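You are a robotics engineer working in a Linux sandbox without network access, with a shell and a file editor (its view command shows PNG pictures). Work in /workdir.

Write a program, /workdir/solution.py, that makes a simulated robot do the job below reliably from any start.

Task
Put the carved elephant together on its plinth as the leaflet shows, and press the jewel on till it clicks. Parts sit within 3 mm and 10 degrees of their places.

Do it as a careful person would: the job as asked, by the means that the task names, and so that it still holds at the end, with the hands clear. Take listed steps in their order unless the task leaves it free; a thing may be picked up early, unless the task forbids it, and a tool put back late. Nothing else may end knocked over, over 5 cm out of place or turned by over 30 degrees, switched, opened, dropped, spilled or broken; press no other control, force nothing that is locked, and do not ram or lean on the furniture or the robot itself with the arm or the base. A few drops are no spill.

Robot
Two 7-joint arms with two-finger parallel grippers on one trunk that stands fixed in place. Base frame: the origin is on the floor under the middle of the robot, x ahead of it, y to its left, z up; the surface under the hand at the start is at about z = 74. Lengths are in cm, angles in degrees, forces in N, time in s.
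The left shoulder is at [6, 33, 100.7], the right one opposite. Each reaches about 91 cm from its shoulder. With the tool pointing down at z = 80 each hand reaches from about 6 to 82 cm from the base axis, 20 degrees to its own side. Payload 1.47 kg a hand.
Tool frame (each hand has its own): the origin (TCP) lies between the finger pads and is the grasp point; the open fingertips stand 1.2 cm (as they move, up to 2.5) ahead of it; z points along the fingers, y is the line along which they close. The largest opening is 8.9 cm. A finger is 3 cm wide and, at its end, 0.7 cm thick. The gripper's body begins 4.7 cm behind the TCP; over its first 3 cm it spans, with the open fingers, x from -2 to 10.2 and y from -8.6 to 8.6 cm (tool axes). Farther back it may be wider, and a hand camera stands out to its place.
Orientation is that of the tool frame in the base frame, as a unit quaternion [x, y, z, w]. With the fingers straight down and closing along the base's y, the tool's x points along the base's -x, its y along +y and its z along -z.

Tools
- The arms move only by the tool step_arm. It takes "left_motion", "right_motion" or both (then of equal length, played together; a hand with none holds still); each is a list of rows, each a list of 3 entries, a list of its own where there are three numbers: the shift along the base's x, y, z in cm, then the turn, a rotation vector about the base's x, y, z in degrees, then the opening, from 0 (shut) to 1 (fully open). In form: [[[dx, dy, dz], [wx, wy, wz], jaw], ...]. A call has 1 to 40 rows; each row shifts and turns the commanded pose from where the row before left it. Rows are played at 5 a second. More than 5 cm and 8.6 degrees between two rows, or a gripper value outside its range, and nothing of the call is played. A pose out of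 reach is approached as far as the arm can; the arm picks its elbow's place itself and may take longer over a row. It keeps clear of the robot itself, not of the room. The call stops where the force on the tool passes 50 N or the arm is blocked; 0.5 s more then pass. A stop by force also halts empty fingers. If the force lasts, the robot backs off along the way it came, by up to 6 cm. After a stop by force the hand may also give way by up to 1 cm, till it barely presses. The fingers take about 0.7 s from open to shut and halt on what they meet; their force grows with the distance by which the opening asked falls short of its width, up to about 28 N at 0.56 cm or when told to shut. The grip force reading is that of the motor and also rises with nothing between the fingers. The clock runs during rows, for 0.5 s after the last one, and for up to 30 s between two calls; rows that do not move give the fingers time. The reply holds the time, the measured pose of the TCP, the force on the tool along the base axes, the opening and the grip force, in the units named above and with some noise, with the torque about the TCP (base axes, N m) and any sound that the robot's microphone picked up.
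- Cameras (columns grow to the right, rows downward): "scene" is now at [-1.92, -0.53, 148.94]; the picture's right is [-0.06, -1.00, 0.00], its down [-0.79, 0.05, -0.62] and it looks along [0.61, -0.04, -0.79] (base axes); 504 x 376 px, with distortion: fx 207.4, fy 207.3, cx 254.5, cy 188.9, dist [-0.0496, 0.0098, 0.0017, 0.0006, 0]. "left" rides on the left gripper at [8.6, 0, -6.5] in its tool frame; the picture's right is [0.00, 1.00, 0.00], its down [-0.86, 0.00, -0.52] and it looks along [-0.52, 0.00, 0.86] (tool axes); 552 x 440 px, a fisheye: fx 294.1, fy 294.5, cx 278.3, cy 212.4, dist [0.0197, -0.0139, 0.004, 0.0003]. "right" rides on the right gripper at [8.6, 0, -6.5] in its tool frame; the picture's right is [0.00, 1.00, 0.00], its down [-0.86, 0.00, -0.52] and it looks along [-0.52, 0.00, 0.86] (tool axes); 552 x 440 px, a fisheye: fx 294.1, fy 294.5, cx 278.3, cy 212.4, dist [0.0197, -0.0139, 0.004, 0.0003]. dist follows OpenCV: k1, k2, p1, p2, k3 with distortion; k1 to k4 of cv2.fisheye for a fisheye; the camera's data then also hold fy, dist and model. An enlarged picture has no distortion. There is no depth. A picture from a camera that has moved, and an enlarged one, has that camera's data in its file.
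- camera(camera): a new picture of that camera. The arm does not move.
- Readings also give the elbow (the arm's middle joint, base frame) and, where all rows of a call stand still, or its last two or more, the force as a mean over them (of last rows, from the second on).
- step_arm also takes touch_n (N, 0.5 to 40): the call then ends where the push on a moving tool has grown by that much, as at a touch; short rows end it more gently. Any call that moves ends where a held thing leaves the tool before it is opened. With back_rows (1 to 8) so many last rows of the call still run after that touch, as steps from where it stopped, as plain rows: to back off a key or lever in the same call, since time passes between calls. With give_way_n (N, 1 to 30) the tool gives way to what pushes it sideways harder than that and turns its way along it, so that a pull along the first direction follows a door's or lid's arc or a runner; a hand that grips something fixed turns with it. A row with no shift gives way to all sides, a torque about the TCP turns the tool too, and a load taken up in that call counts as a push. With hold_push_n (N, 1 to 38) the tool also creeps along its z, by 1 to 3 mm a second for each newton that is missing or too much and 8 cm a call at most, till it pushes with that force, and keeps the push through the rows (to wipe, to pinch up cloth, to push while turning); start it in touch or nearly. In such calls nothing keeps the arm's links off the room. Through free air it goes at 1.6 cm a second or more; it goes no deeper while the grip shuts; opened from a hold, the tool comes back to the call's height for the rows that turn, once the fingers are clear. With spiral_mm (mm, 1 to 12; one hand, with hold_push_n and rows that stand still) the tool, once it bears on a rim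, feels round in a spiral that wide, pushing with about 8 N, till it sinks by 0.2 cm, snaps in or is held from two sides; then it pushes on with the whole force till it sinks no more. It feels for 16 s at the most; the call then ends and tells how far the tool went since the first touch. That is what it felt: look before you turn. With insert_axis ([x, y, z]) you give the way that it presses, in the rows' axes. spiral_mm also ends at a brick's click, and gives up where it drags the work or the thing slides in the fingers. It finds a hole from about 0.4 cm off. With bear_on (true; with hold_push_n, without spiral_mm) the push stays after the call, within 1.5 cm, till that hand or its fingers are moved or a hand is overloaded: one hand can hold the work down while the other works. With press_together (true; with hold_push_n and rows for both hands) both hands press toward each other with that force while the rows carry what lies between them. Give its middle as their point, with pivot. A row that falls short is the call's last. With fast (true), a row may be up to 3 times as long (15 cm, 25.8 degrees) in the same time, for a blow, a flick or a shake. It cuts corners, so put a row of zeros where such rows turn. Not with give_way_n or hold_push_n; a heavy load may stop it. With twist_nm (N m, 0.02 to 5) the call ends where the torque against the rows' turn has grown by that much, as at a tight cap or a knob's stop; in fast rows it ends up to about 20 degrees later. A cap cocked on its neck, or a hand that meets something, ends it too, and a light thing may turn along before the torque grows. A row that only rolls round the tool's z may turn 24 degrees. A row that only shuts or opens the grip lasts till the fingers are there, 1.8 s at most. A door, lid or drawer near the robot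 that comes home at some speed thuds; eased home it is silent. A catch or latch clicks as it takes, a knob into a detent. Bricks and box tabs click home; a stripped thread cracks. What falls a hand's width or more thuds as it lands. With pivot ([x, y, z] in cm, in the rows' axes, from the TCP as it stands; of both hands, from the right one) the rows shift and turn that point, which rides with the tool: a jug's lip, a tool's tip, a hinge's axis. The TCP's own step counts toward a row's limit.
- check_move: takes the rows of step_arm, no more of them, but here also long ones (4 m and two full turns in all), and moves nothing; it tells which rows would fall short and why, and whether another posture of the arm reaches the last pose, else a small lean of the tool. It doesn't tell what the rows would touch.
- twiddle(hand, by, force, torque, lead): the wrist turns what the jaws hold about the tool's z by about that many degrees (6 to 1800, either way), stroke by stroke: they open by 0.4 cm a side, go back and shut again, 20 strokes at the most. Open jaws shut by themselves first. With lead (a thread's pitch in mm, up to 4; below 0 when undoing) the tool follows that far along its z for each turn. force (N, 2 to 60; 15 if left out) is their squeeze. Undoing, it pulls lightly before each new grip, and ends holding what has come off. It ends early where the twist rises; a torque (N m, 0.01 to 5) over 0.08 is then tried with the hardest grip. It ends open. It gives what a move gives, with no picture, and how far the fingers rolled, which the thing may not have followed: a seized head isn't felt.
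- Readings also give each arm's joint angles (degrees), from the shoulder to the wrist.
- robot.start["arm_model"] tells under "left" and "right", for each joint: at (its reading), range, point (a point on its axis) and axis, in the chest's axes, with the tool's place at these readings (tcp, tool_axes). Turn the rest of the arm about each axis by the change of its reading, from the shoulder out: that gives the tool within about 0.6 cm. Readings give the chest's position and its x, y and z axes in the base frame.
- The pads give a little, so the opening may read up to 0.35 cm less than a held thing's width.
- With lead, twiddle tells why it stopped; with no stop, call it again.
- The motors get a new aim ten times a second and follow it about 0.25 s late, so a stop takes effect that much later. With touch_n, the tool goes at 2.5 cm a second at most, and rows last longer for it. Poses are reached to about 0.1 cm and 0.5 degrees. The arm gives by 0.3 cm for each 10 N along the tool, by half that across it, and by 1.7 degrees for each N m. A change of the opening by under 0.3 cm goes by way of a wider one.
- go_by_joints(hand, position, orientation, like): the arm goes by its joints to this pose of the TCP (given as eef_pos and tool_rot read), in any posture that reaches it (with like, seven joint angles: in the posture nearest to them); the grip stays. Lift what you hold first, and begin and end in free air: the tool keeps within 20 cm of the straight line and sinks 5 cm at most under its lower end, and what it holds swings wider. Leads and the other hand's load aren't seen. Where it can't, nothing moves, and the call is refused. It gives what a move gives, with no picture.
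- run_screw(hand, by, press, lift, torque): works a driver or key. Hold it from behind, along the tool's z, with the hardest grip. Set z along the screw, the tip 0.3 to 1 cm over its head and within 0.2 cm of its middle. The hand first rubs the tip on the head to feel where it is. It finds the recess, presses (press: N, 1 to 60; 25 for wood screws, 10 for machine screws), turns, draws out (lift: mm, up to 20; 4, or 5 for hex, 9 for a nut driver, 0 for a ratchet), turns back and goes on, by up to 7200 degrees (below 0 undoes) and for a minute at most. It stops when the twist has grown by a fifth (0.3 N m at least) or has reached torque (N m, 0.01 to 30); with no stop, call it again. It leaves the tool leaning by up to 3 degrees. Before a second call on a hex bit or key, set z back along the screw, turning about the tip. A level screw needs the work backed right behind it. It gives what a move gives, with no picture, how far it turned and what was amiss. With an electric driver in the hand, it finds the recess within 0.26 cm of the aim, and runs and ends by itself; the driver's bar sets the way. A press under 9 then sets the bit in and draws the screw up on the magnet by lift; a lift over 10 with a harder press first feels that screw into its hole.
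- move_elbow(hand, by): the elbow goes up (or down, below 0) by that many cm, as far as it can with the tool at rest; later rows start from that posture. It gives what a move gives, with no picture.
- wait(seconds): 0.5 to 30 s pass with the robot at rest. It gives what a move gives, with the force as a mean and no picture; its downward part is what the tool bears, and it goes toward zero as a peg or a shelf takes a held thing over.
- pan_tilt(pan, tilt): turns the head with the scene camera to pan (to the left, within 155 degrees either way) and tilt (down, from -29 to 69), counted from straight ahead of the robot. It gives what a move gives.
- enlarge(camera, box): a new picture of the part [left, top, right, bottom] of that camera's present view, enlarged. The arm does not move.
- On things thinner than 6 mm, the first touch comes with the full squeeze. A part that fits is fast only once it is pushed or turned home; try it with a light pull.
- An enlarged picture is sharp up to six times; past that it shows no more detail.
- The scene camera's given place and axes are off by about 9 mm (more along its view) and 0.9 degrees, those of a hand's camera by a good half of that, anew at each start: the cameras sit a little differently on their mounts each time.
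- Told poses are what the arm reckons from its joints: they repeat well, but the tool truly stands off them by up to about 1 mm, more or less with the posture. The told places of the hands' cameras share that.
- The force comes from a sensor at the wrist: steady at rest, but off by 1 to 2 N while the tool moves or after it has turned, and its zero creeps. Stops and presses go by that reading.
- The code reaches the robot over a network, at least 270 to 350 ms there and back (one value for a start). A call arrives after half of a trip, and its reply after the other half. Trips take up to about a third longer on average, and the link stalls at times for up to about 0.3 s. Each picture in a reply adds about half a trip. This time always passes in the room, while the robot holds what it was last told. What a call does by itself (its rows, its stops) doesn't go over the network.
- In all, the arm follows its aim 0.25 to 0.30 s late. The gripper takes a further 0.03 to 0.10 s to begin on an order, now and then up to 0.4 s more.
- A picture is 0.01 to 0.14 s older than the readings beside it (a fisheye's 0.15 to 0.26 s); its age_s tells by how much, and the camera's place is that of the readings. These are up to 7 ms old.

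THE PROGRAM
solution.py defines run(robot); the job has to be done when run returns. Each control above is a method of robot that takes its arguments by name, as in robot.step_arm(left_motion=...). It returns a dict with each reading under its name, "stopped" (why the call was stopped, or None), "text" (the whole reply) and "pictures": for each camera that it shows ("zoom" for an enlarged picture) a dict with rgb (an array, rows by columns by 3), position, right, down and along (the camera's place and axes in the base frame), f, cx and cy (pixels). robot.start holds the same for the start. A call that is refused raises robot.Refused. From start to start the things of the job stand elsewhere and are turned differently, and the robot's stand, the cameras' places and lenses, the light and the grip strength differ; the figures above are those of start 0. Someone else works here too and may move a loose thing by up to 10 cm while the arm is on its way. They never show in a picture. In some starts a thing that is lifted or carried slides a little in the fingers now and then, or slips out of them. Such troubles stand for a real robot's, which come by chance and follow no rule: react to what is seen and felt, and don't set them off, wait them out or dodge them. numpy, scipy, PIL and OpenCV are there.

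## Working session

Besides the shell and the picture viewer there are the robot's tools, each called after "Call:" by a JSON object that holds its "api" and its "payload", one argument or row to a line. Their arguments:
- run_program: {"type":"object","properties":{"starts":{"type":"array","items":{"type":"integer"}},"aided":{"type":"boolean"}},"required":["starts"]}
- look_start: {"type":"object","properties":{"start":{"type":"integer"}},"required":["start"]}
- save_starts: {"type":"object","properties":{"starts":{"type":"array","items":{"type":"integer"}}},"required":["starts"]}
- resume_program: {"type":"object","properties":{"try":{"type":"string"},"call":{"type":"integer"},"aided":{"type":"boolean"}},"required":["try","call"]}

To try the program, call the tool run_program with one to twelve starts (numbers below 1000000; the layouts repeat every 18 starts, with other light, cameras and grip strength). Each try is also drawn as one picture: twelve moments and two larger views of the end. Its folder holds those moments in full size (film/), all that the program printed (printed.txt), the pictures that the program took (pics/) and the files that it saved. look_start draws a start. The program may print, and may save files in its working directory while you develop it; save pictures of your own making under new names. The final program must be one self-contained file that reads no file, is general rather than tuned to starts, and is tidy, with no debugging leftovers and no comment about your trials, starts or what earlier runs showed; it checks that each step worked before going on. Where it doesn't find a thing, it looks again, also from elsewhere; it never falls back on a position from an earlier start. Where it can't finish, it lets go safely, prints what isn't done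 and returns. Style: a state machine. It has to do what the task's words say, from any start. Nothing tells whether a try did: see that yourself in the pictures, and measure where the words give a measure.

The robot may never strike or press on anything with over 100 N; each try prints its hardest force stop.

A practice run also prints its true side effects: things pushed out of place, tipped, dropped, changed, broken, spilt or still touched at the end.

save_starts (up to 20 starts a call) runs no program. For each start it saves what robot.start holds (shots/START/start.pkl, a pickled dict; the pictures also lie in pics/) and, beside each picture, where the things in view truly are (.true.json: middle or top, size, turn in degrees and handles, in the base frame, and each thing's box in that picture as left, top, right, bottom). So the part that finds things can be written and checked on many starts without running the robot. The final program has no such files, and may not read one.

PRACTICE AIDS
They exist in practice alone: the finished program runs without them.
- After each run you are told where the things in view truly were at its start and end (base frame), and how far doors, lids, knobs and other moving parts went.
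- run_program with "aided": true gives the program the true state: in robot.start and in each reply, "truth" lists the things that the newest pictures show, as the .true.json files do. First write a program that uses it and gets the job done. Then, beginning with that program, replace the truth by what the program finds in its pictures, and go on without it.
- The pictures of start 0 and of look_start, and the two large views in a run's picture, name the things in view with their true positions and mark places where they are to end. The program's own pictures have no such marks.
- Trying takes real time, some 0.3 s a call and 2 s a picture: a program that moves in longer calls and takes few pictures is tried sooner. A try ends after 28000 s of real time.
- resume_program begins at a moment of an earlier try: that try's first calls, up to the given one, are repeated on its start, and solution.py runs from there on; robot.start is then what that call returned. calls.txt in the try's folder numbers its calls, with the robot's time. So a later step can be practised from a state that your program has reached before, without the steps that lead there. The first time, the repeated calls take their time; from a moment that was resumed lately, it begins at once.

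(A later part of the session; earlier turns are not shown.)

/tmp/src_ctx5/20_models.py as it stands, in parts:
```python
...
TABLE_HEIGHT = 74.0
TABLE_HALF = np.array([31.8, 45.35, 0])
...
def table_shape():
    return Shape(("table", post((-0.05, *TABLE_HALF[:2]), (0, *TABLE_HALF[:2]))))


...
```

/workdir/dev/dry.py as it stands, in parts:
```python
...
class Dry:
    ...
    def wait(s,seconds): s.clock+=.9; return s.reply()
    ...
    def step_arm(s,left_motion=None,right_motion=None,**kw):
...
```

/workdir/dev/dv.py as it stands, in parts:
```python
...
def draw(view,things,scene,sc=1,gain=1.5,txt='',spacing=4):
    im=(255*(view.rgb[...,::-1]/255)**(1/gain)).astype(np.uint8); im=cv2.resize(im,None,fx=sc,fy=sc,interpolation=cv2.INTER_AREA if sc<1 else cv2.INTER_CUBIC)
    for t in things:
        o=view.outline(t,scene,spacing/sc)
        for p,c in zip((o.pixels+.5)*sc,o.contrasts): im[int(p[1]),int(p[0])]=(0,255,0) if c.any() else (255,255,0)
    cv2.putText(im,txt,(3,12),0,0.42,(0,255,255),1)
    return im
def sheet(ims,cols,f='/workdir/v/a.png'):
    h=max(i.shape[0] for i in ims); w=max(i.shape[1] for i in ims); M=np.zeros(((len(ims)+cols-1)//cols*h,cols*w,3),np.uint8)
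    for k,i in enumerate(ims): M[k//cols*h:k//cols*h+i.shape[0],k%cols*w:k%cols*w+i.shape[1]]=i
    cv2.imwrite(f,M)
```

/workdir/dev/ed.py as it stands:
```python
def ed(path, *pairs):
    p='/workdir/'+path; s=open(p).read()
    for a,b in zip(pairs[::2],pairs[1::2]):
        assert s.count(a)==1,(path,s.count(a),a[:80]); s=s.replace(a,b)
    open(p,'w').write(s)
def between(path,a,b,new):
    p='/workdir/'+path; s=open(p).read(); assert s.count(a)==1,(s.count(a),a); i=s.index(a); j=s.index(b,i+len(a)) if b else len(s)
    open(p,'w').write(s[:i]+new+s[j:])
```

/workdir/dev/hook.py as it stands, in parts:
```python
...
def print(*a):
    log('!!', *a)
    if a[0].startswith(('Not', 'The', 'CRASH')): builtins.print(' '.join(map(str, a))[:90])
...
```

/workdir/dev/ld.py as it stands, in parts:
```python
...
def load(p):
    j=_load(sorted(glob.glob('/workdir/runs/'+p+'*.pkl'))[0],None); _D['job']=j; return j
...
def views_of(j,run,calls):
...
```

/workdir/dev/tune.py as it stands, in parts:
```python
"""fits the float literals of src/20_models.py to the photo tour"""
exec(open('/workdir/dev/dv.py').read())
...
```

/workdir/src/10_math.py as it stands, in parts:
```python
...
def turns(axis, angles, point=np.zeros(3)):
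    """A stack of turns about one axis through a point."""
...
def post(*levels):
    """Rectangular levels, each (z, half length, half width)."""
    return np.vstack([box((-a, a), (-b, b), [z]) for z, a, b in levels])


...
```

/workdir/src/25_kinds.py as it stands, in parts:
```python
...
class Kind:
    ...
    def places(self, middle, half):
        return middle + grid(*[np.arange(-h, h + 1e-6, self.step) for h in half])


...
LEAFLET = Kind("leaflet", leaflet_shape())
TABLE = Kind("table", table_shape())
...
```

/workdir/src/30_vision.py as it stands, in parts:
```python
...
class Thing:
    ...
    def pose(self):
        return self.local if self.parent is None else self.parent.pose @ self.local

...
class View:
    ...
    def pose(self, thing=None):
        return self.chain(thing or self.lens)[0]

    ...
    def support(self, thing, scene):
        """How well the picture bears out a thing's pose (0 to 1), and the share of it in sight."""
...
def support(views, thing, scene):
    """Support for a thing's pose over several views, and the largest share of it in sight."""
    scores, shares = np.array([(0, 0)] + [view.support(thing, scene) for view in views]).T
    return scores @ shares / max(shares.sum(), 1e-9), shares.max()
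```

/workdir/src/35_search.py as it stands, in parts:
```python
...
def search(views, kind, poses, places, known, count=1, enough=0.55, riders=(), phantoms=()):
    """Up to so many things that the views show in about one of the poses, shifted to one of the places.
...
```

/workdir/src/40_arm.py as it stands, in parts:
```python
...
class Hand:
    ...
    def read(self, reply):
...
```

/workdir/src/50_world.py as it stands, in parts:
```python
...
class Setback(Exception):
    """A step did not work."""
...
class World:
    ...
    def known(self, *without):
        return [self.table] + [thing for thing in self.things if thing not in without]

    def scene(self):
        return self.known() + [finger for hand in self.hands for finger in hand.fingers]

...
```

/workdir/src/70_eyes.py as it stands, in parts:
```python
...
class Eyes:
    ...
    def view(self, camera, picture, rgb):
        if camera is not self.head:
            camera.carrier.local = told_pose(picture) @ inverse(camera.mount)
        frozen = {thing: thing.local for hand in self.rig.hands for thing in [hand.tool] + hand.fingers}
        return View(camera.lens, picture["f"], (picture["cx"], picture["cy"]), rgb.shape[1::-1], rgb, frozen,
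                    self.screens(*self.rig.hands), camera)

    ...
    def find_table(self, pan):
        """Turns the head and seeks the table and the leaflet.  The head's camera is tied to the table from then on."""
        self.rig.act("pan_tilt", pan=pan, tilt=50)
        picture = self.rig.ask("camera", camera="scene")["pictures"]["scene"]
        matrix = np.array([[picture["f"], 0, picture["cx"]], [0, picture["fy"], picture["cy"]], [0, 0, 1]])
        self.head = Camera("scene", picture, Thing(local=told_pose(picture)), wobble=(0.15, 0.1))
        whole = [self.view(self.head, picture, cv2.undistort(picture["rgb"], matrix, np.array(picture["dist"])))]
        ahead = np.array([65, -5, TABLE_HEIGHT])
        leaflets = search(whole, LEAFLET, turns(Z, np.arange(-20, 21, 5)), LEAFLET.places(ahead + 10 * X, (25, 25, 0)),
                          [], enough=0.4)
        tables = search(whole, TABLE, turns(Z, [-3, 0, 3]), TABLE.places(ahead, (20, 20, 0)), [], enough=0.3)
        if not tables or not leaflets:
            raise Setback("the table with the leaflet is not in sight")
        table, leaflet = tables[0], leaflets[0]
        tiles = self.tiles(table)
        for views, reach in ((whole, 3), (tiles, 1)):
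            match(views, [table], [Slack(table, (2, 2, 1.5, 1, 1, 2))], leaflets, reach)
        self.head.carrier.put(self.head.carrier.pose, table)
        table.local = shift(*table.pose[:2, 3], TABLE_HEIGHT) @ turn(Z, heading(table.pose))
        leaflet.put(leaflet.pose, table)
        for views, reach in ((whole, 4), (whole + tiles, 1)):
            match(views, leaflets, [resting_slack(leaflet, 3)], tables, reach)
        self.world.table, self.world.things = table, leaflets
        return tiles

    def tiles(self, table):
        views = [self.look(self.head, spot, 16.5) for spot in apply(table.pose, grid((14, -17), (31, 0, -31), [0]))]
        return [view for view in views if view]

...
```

```bash
cd /workdir; cat > dev/t_table.py <<'EOF'
exec(open('/workdir/dev/ld.py').read())
FR={0:(36,-53.8),1:(36,-48.8),2:(26,-58.8),3:(36,-48.8),4:(41,-48.8),5:(41,-58.8),6:(26,-53.8),7:(26,-58.8),8:(26,-48.8),9:(26,-58.8),10:(36,-48.8),11:(31,-58.8),12:(26,-48.8),13:(31,-48.8),14:(36,-48.8),15:(41,-53.8),16:(36,-48.8),17:(26,-48.8)}
ims=[]
for run in sys.argv[1:]:
    run=os.path.basename(run); j=load(run+'/s0010_CAL'); e=j.eyes
    f=sorted(glob.glob('/workdir/runs/'+run+'/pics/*_scene.png')); f=[x for x in f if int(os.path.basename(x).split('_')[0])<12][-1]; p=json.load(open(f[:-3]+'json')); p['rgb']=cv2.imread(f)[...,::-1].copy()
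    j.rig.act=lambda *a,**k:None; j.rig.ask=lambda *a,**k:dict(pictures=dict(scene=p)); e.tiles=lambda t:views_of(j,run,range(5,11))
    e.find_table(0); t=j.world.table; d=t.pose[:2,3]-TABLE_HALF[:2]-FR[int(run.split('start')[1])%18]
    K=np.array([[p['f'],0,p['cx']],[0,p['fy'],p['cy']],[0,0,1]]); v=e.view(e.head,p,cv2.undistort(p['rgb'],K,np.array(p['dist'])))
    print(run.split('start')[1],d,'%.2f'%v.support(t,j.world.scene())[0],end=' | ',flush=True); ims.append(draw(v,j.world.known(),j.world.scene(),1))
sheet(ims[:2],2)
EOF
export OMP_NUM_THREADS=1 OPENBLAS_NUM_THREADS=1; python3 dev/t_table.py 021_start34 020_start16
```

```text
34 [-19.73   0.39] 0.81 | 16 [-0.49 -0.28] 0.95 | 
```

View /workdir/v/a.png

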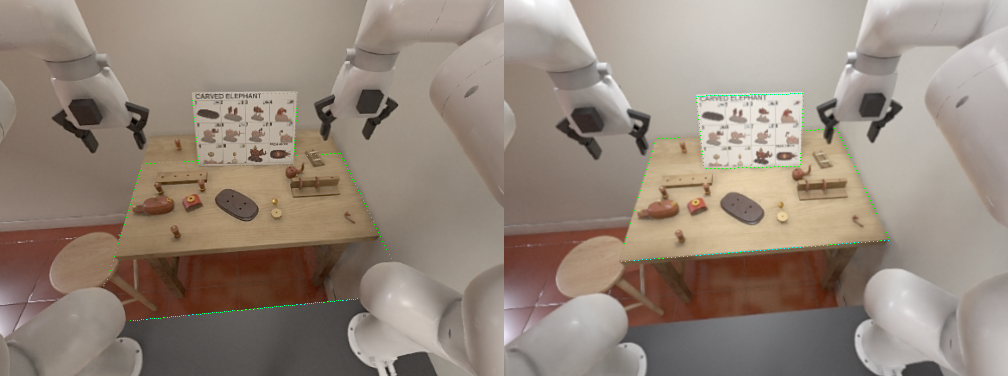

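```bash
cd /workdir; cat > /tmp/e.py <<'EOF'
exec(open('/workdir/dev/ed.py').read())
ed('src/20_models.py','post((-0.05, *TABLE_HALF[:2])','post((-3.5, *TABLE_HALF[:2])')
between('src/70_eyes.py','        ahead = np.array([65','        tiles = self.tiles(table)\n        for views','''        ahead = LEAFLET.places(np.array([75, -5, TABLE_HEIGHT]), (25, 25, 0))
        leaflets = search(whole, LEAFLET, turns(Z, np.arange(-20, 21, 5)), ahead, [], enough=0.4)
        if not leaflets:
            raise Setback("the leaflet is not in sight")
        under = TABLE.places(leaflets[0].pose[:3, 3] - 7 * X, (9, 21, 0))
        tables = search(whole, TABLE, turns(Z, [-3, 0, 3]), under, [], enough=0.3)
        if not tables:
            raise Setback("the table is not in sight")
        table, leaflet = tables[0], leaflets[0]
''')
EOF
python3 /tmp/e.py; export OMP_NUM_THREADS=1 OPENBLAS_NUM_THREADS=1; python3 dev/t_table.py runs/021_* runs/019_* > /tmp/o1 & python3 dev/t_table.py runs/020_*; wait; cat /tmp/o1; sed -n 36,62p src/20_models.py; grep -h -A1 "PLAN saddle" runs/02[01]*/log.txt | grep stance | cut -c22-90
```

```text
10 [-1.84 -1.48] 0.81 | 11 [ 1.29 -1.38] 0.90 | 12 [ 1.26 -0.89] 0.70 | 14 [ 0.88 -0.11] 0.88 | 15 [-0.65 -0.01] 0.88 | 16 [-0.45 -0.28] 0.88 | 18 [-0.26  0.61] 0.90 | 19 [ 0.47 -0.3 ] 0.91 | 22 [-1.35 -0.08] 0.88 | 6 [-1.54 -1.19] 0.82 | 7 [1.47 1.22] 0.74 | 9 [2.06 0.47] 0.88 | 27 [0.14 2.02] 0.66 | 28 [0.57 2.13] 0.89 | 29 [0.19 0.62] 0.72 | 31 [0.35 0.82] 0.90 | 32 [0.75 3.03] 0.87 | 34 [0.01 0.47] 0.92 | 37 [-0.39  0.69] 0.90 | 40 [1.16 1.1 ] 0.84 | 0 [1.56 1.95] 0.87 | 1 [0.53 1.45] 0.91 | 2 [ 1.67 -0.32] 0.75 | 3 [ 0.77 -0.7 ] 0.88 | 4 [-0.89 -0.24] 0.81 | 5 [ 1.78 -0.69] 0.88 |         ("pale", lathe((-1, 0.28), (-0.77, 0.40), (0, 0.40))),
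        ("pale", lathe((LEG_TOP, 0.40), (5.16, 0.40), (5.50, 0.24))))


def body_shape():
    return Shape(
        ("red", loft(2.77, (0, 4.90, 2.56), (0.80, 5.25, 2.74), (1.92, 5.60, 2.90), (3.36, 5.47, 2.82),
                     (4.77, 4.64, 2.38), (BACK_TOP, 2.75, 1.43))),
        ("red", loft(2.77, (0.83, 2.69, 1.04), (1.55, 3.32, 1.42), (NECK_TOP, 3.38, 1.50)) + 6.02 * X),
        ("pale", post((BACK_TOP, 0.45, 0.45), (7.68, 0.45, 0.45), (7.90, 0.33, 0.33))),
        ("pale", post((0, 0.55, 0.55), (1.38, 0.55, 0.55), (1.60, 0.43, 0.43)) + NECK),
        ("gold", lathe((-2, 0.82), (-0.13, 0.81), (0, 0.75)) + RUMP),
        ("hole", square_hole(0, 0.34, 0.34) + RUMP),
        *[("hole", round_hole(0, 0.45) + at) for at in LEG_HOLES])


def saddle_shape():
    half, top = 2.30, 0.38
    ridge, knee, hem = [(1.49, 0), (1.63, top)], [(2.54, -0.74), (2.88, -0.55)], [(2.96, -2.15), (3.32, -2.10)]
    return Shape(
        ("cloth", plate(half, *ridge, *[(-y, z) for y, z in ridge])),
        *mirrored("cloth", plate(half, *ridge, *knee)),
        *mirrored("cloth", plate(half, *knee, *hem)),
        *mirrored("gold", plate(half, *hem, (3.02, -3.01), (3.40, -2.99))),
        ("gold", lathe((top, 1.40), (1.20, 1.40), (SADDLE_TOP, 1.30), count=32)),
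        ("hole", square_hole(SADDLE_TOP, 0.49, 0.49)))

left cost 1.8 tilt 15 tip [-0.68  0.   -2.31] dir [-0.26  0.   -0.97]
left cost 1.4 tilt 0 tip [ 0.   0.  -2.7] dir [ 0.  0. -1.] q [ 36.  
left cost 1.9 tilt 15 tip [ 0.68  0.   -2.31] dir [ 0.26  0.   -0.97]
right cost 1.4 tilt 0 tip [ 0.   0.  -2.7] dir [ 0.  0. -1.] q [ 33. 
right cost 1.6 tilt 0 tip [-0.6 -0.  -2.7] dir [ 0.  0. -1.] q [  6. 
right cost 1.4 tilt 0 tip [ 0.   0.  -2.7] dir [ 0.  0. -1.] q [ 27. 
right cost 1.5 tilt 0 tip [ 0.   0.  -2.7] dir [ 0.  0. -1.] q [ 31. 
left cost 1.4 tilt 0 tip [ 0.   0.  -2.7] dir [ 0.  0. -1.] q [ 25.  
left cost 1.3 tilt 0 tip [ 0.6  0.  -2.7] dir [ 0.  0. -1.] q [ 33.  
right cost 1.5 tilt 0 tip [ 0.6  0.  -2.7] dir [ 0.  0. -1.] q [ 47. 
right cost 1.1 tilt 15 tip [-0.73 -0.   -2.52] dir [-0.26  0.   -0.97
left cost 1.0 tilt 15 tip [ 0.16  0.   -2.68] dir [ 0.26  0.   -0.97]
right cost 1.0 tilt 15 tip [ 0.16  0.   -2.68] dir [ 0.26  0.   -0.97
right cost 1.3 tilt 0 tip [ 0.6  0.  -2.7] dir [ 0.  0. -1.] q [  39.
right cost 0.9 tilt 0 tip [ 0.   0.  -2.7] dir [ 0.  0. -1.] q [ 27. 
right cost 0.6 tilt 0 tip [ 0.  0. -3.] dir [ 0.  0. -1.] q [ 32.  31
```

```bash
cd /workdir; cat > solution.py <<'EOF'
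GRIP=6.45
def run(robot):
    def show(r):
        t=[x['centre'] for x in r.get('truth') or [] if x['name']=='saddle']
        print(r.get('clock'), r.get('right_eef_pos'), r.get('right_width'), r.get('right_finger_force'), r.get('stopped'), t, [l for l in r['text'].split('\n') if 'heard' in l])
    g=GRIP/8.89
    show(robot.step_arm(right_motion=[[[0,0,0],[0,0,0],7.0/8.89],[[0,0,0],[0,0,0],g]]))
    m=[0]
    while m[-1]<7: m.append(min(7,m[-1]+min(.2+.3*m[-1],2)))
    show(robot.step_arm(right_motion=[[[0,0,b-a],[0,0,0],g] for a,b in zip(m,m[1:])]))
    for k in range(2): show(robot.camera(camera='scene'))
    show(robot.wait(seconds=.5))
EOF
```

```text
(no output)
```

Call:
{"api": "resume_program", "payload": {
  "try": "021_start27",
  "call": 286,
  "aided": true
}}

```text
start 27: the program ran to its end; ended at 502 s after 5 calls; force stops 0; side effects: none; picture: runs/022_start27/film.png
truly, at the start (base frame, cm): oval plinth middle [49.9, -8.8, 74.9], turned -99.0 degrees; elephant leg middle [51.3, 12.3, 77.2], turned -169.0 degrees; elephant leg middle [53.7, 26.6, 77.2], turned 14.0 degrees; elephant leg middle [73.2, 11.3, 77.2], turned -171.0 degrees; elephant leg middle [60.5, -9.1, 77.2], turned 107.0 degrees; elephant body middle [35.7, 15.1, 77.9], turned 119.0 degrees; elephant head middle [52.6, -30.1, 77.0], turned -85.0 degrees; elephant ear middle [40.5, -31.9, 78.1], turned 74.0 degrees; elephant ear middle [38.7, -38.3, 78.1], turned 74.0 degrees; elephant tail middle [34.0, -43.9, 75.2], turned -44.0 degrees; wooden tusk middle [54.6, -51.5, 75.7], turned -77.0 degrees; wooden tusk middle [59.5, -50.4, 75.7], turned -77.0 degrees; saddle middle [35.6, -20.8, 76.2], turned 12.0 degrees; lotus cup middle [34.3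, -6.5, 75.5], turned 59.0 degrees; flame jewel middle [40.9, -1.1, 75.7], turned -179.0 degrees; ear holder middle [38.7, -38.3, 76.6], turned -106.0 degrees
truly, at the end (base frame, cm): oval plinth middle [49.9, -8.8, 74.9], turned -99.0 degrees; elephant leg middle [51.0, -12.0, 78.0], turned -102.0 degrees; elephant leg middle [48.0, -11.5, 78.0], turned 21.0 degrees; elephant leg middle [48.9, -5.6, 78.0], turned 106.0 degrees; elephant leg middle [51.9, -6.0, 78.0], turned -126.0 degrees; elephant body middle [50.3, -6.8, 84.3], turned 81.0 degrees; elephant head middle [52.6, -30.1, 77.0], turned -85.0 degrees; elephant ear middle [40.5, -31.9, 78.1], turned 74.0 degrees; elephant ear middle [38.7, -38.3, 78.1], turned 74.0 degrees; elephant tail middle [34.0, -43.9, 75.2], turned -44.0 degrees; wooden tusk middle [54.6, -51.5, 75.7], turned -77.0 degrees; wooden tusk middle [59.5, -50.4, 75.7], turned -77.0 degrees; saddle middle [37.8, -20.4, 76.2], turned 1.0 degrees; lotus cup middle [34.3, -6.5, 75.5], turned 59.0 degrees; flame jewel middle [40.9, -1.1, 75.7], turned -179.0 degrees; ear holder middle [38.7, -38.3, 76.6], turned -106.0 degrees
496.8 [35.49, -20.86, 76.49] 6.75 5.6 None [[35.6, -20.9, 76.2]] []
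499.7 [35.5, -20.87, 83.52] 6.49 0.1 None [[37.5, -18.7, 76.5]] []
None None None None None [[37.8, -20.4, 76.2]] []
None None None None None [[37.8, -20.4, 76.2]] []
502.3 [35.48, -20.87, 83.48] 6.49 0.1 None [[37.8, -20.4, 76.2]] []
```

```bash
cd /workdir; grep -h "REFUSED" runs/02[01]*/log.txt | cut -c12-120 | sort | uniq -c; grep -c "go_b" runs/021*/log.txt | tr '\n' ' '; for s in 28 29 40 31 37; do echo == $s; grep -E "REFUSED|go_b|^ *[0-9]+ +[0-9.]+ [A-Z_]+ " runs/021_start$s/log.txt | awk '/REFUSED/{print st, "|", last; next} /go_b/{last=$0; sub(/F \[.*\] w/,"w",last); gsub(/ +/," ",last)} !/go_b/{st=$1" "$3" "$4" "$5}' | cut -c1-150; done
```

```text
     16  REFUSED go_by_joints it found no way there; nothing moved
runs/021_start27/log.txt:134 runs/021_start28/log.txt:121 runs/021_start29/log.txt:152 runs/021_start31/log.txt:183 runs/021_start32/log.txt:60 runs/021_start34/log.txt:200 runs/021_start37/log.txt:107 runs/021_start40/log.txt:109 == 28
508 CARRY left tusk |  510 942.5 go_b r [ 58.01 14.03 118.36] w 5.59 q [ 8 25 32 74 39 54 94] dq 1 
508 CARRY left tusk |  510 942.5 go_b r [ 58.01 14.03 118.36] w 5.59 q [ 8 25 32 74 39 54 94] dq 1 
524 CARRY left tusk |  525 959.6 go_b l [ 41.18 25.01 115.88] w 1.76 q [-40 -26 37 104 16 98 -1] dq 2 
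524 CARRY left tusk |  526 962.0 go_b r [ 59.9 13.27 111.86] w 5.59 q [ 5 32 36 72 28 55 45] dq 1 
== 29
460 HAND_OVER right tusk |  463 924.0 go_b r [ 76.97 -39.8 125.25] w 5.53 q [-14 17 11 71 -7 43 -22] dq 1 
651 CARRY tail (real |  652 1246.0 go_b r [ 41.14 -25.09 115.96] w 3.24 q [-40 -27 37 104 16 98 -1] dq 2 
651 CARRY tail (real |  652 1246.0 go_b r [ 41.14 -25.09 115.96] w 3.24 q [-40 -27 37 104 16 98 -1] dq 2 
661 CARRY tail (real |  652 1246.0 go_b r [ 41.14 -25.09 115.96] w 3.24 q [-40 -27 37 104 16 98 -1] dq 2 
661 CARRY tail (real |  652 1246.0 go_b r [ 41.14 -25.09 115.96] w 3.24 q [-40 -27 37 104 16 98 -1] dq 2 
674 CARRY tail (real |  675 1267.4 go_b r [ 41.17 -25.15 115.94] w 3.28 q [-40 -27 37 104 16 98 -1] dq 2 
== 40
399 HAND_OVER left tusk |  400 725.3 go_b r [ 68.45 -9.94 103.73] w 5.61 q [ 7 37 -11 84 89 89 52] dq 2 heard: thud
399 HAND_OVER left tusk |  401 727.3 go_b r [ 64.92 -4.45 105.48] w 5.61 q [ 8 34 -5 90 95 91 80] dq 1 
437 CARRY left tusk |  439 798.5 go_b r [ 69.92 12.17 115.8 ] w 5.61 q [ 7 37 35 67 27 34 61] dq 2 
437 CARRY left tusk |  439 798.5 go_b r [ 69.92 12.17 115.8 ] w 5.61 q [ 7 37 35 67 27 34 61] dq 2 
== 31
== 37
```

```bash
cd /workdir; awk '$1>=628 && $1<=679' runs/021_start29/log.txt | sed -E 's/F \[[^]]*\] //; s/ +/ /g; s/\(real.*//; s/moved \[[^]]*\]//; s/yaw.*//' | cut -d' ' -f2,4- | cut -c1-150 | grep -v -E "RECOVER|SEEK|CHOOSE"; grep -h "cal table" runs/021_start29/log.txt | tr -s ' ' | cut -c1-150
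```

```text
628 fit tail ['r', 's']  doubt 0.045 sup [0.61 0.99] true-est [ 0.07 0.1 -0.2 ] 
631 go_b l [ 54.43 -17.02 97.8 ] w 1.76 q [ 34 23 11 102 59 20 84] dq 0 
633 fit tail ['s', 'r', 'l']  doubt 0.077 sup [0.9 0.96] true-est [ 0.05 0.23 -0.05] 
633 stance left cost 8.0 tilt 90 tip [-1.33 0.9 -1.17] dir [ 0.01 1. -0. ] q [ 32. 63. -12. 73. 121. 75. -78.]
633 HAND_OVER tail 
634 go_b l [ 41.1 25.03 115.95] w 1.76 q [-40 -27 37 104 16 98 -1] dq 2 
635 step l [ 41.12 25.01 115.94] w 6.41 q [-40 -27 37 104 16 98 -1] rows 1 
636 go_b r [ 68.94 -22.05 95.08] w 2.39 q [ 2 31 -7 86 50 69 28] dq 1 
637 go_b r [ 67.2 -9.58 107.62] w 2.39 q [ 9 24 -4 82 58 72 24] dq 2 
638 go_b r [55.24 20.97 91.93] w 2.39 q [ 39 48 -10 88 113 75 66] dq 1 
639 go_b l [ 52.36 33.78 108.38] w 6.44 q [-39 6 18 100 40 95 96] dq 5 
640 go_b l [53.82 31.36 91.12] w 6.44 q [-27 38 -3 111 76 108 150] dq 1 
644 fit tail ['s', 'l', 'r']  doubt 0.079 sup [0.91 0.94] true-est [-0.12 0.14 -0.06] 
645 step l [54.24 28.67 91.03] w 6.41 q [-26 39 -1 112 79 107 154] rows 2 
646 step l [55.13 24.29 91.76] w 6.41 q [-22 37 2 115 83 103 154] rows 15 {'touch_n': 3.5} 
647 step l [55.09 24.31 91.72] w 5.47 q [-22 37 2 115 83 103 154] rows 2 
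648 step r [55.2 20.95 92.02] w 3.28 q [ 39 48 -9 88 113 75 66] rows 3 
649 step r [55.94 13.98 92.05] w 3.28 q [ 33 43 -11 96 108 81 64] rows 8 
649 ROUTE tail 
651 fit tail ['l', 's']  doubt 0.043 sup [0.8 0.98] true-est [-0.14 -0.07 -0.04] 
651 stance left cost 4.3 tilt 90 tip [-1.27 1.11 -1.15] dir [ 0.01 1. -0. ] q [ 33. 64. -13. 73. 122. 75. -78.]
651 CARRY tail 
652 go_b r [ 41.14 -25.09 115.96] w 3.24 q [-40 -27 37 104 16 98 -1] dq 2 
652 REFUSED go_by_joints it found no way there; nothing moved
652 REFUSED go_by_joints it found no way there; nothing moved
652 !! tail: the robot refused: it found no way there; nothing moved
659 ROUTE tail 
661 fit tail ['l', 's']  doubt 0.044 sup [0.86 1. ] true-est [-0.11 -0.09 -0.03] 
661 stance left cost 4.3 tilt 90 tip [-1.27 1.13 -1.17] dir [-0. 1. 0.] q [ 12. 65. 20. 72. 100. 58. -84.]
661 CARRY tail 
661 REFUSED go_by_joints it found no way there; nothing moved
661 REFUSED go_by_joints it found no way there; nothing moved
661 !! tail: the robot refused: it found no way there; nothing moved
667 ROUTE tail 
669 fit tail ['l', 's']  doubt 0.044 sup [0.86 0.99] true-est [-0.09 -0.1 -0.03] 
672 go_b r [ 54.45 12.18 103.17] w 3.28 q [ 22 22 19 88 16 51 -60] dq 1 
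674 fit tail ['s', 'l', 'r']  doubt 0.063 sup [0.87 1. ] true-est [-0.08 0.03 0.04] 
674 stance left cost 4.1 tilt 90 tip [-1.36 1.05 -1.19] dir [-0. 1. -0.01] q [ -9. 83. 63. 74. 58. 32. -78.]
674 CARRY tail 
675 go_b r [ 41.17 -25.15 115.94] w 3.28 q [-40 -27 37 104 16 98 -1] dq 2 
675 REFUSED go_by_joints it found no way there; nothing moved
676 go_b l [ 44.61 -18.64 105.94] w 5.47 q [-7 45 53 94 69 67 43] dq 1 
677 go_b l [ 66.68 -14.82 97.42] w 5.47 q [-14 72 71 81 55 26 -67] dq 1 
678 go_b l [ 66.71 -14.8 91.36] w 0.0 q [-13 78 69 79 54 28 -72] dq 1 stopped (left hand): the held thing left the tool; the commanded pose is now the
678 !! tail: the tail slipped out of the fingers
679 go_b l [ 41.11 25.05 115.89] w 0.0 q [-39 -26 36 104 15 98 0] dq 1 
 48 184.4 cal table [ 29.65 -58.85 74.09 0.02 -0.07 0.41] leaflet [ 73.16 -15.9 74.53 -0.06 1.35 -0.3 ] plinth [ 61.12 -16.69 74.11 -0.21 -0.39 -172.3
```

```bash
cd /workdir && ls && wc -l src/*.py && cat src/60_rig.py
```

```text
bang.sh
dev
lc.sh
lf.sh
lg.sh
mk.sh
pics
runs
sh.py
sh2.py
shots
solution.py
src
start0
tools
v
   247 src/10_math.py
   156 src/20_models.py
    94 src/25_kinds.py
   237 src/30_vision.py
   163 src/35_search.py
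   231 src/40_arm.py
   372 src/50_world.py
   115 src/60_rig.py
   328 src/70_eyes.py
   545 src/80_job.py
  2488 total
# ------------------------------------------------------------------ moving

class Refusal(Setback):
    """The robot would not do what it was asked."""


class Rig:
    """The robot's controls, guarded by what is known of the room."""

    def __init__(self, robot):
        self.robot, self.steady, self.clicked = robot, True, False
        self.hands = left, right = [Hand(robot.start, name) for name in ("left", "right")]
        left.other, right.other = right, left
        self.world = World(self.hands, None, [])

    def ask(self, control, **arguments):
        try:
            reply = getattr(self.robot, control)(**arguments)
        except self.robot.Refused as refusal:
            raise Refusal(f"the robot refused: {refusal}") from None
        self.clicked |= bool(re.search("heard.*(snap|click)", reply["text"]))
        return reply

    def act(self, control, **arguments):
        reply = self.ask(control, **arguments)
        self.steady = control != "go_by_joints"
        for hand in self.hands:
            hand.read(reply)
        for hand in self.hands:
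            if hand.load and hand.opening == 0 and hand.width < 0.4 * hand.load_width:
                raise Setback(f"the {hand.unload().kind.name} slipped out of the fingers")
        return reply

    def settle(self):
        if not self.steady:
            self.act("wait", seconds=0.5)

    def play(self, hand, rows, **options):
        rows = [[list(map(float, six[:3])), list(map(float, six[3:])), float(opening / FULL_OPENING)]
                for six, opening in rows]
        return self.act("step_arm", **{f"{hand.name}_motion": rows}, **options)

    def set_fingers(self, hand, *openings):
        if openings != (hand.opening,):
            hand.opening = openings[-1]
            self.play(hand, [(np.zeros(6), opening) for opening in openings])

    def glide(self, hand, goal, first=2.0, last=2.0, **options):
        """Moves the tool straight to a pose; the first and the last rows are so long at most."""
        self.settle()
        start = hand.tool.pose
        six = np.concatenate([goal[:3, 3] - start[:3, 3], rotation_vector(goal @ inverse(start))])
        size, marks = max(length(six[:3]), length(six[3:]) / 4, 0.01), [0]
        fastest = 0.5 if options else 2.0
        while marks[-1] < size:
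            row = first if first == last else min(first + 0.3 * marks[-1], last + 0.15 * (size - marks[-1]))
            marks.append(min(size, marks[-1] + max(min(row, fastest), size / 39)))
        return self.play(hand, [(six * row / size, hand.opening) for row in np.diff(marks)], **options)

    def sweep(self, hand, goal, **options):
        """Glides through what should be free air."""
        stopped = self.glide(hand, goal, **options)["stopped"]
        if stopped or length(hand.tool.pose[:3, 3] - goal[:3, 3]) > 0.6:
            raise Setback(stopped or "the arm fell short")

    def travel(self, hand, posture):
        """Takes an arm to a posture round all obstacles; if the robot refuses one way, by another."""
        if np.abs(posture - hand.posture).max() > 4:
            try:
                self.follow(hand, self.find_way(hand, posture))
            except Refusal:
                self.follow(hand, self.find_way(hand, posture))

    def find_way(self, hand, posture):
        """A roomy way, or else a narrow one.  The other arm, if empty, gives way if it has to."""
        way = self.world.way(hand, posture) or self.world.way(hand, posture, NARROW)
        if way is None and not hand.other.load:
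            self.follow(hand.other, self.world.way(hand.other, REST_POSTURE, NARROW) or [])
            way = self.world.way(hand, posture, NARROW)
        if way is None:
            hand.arm.refused.append(np.array([hand.posture, posture]))
            raise Setback(f"the {hand.name} arm has no free way")
        return way

    def follow(self, hand, way):
        for posture in way:
            pose = hand.arm.forward(posture[None])[0][0]
            hand.trail.append(hand.posture)
            try:
                reply = self.act("go_by_joints", hand=hand.name, position=pose[:3, 3].tolist(), like=posture.tolist(),
                                 orientation=Rotation.from_matrix(pose[:3, :3]).as_quat().tolist())
            except Refusal:
                hand.arm.refused.append(np.array([hand.posture, posture]))
                raise
            if reply["stopped"]:
                raise Setback(reply["stopped"])

    def park(self, *hands):
        for hand in hands:
            self.travel(hand, REST_POSTURE)

    def seize(self, hand, part, width):
        """Shuts the fingers on a part; if it is not between them, they open again."""
        opening = hand.opening
        self.set_fingers(hand, min(width + 0.2, opening - 0.35), 0)
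        if not max(0.1, 0.85 * width - 0.45) < hand.width < 1.05 * width + 0.35:
            self.set_fingers(hand, opening)
            raise Setback(f"the fingers did not get hold of the {part.kind.name}")
        part.put(part.pose, hand.tool)
        hand.load, hand.load_width, hand.tries = part, hand.width, 0

    def let_go(self, hand):
        self.set_fingers(hand, hand.width + 0.1, hand.width + 0.45, opening_for(hand.width))
```

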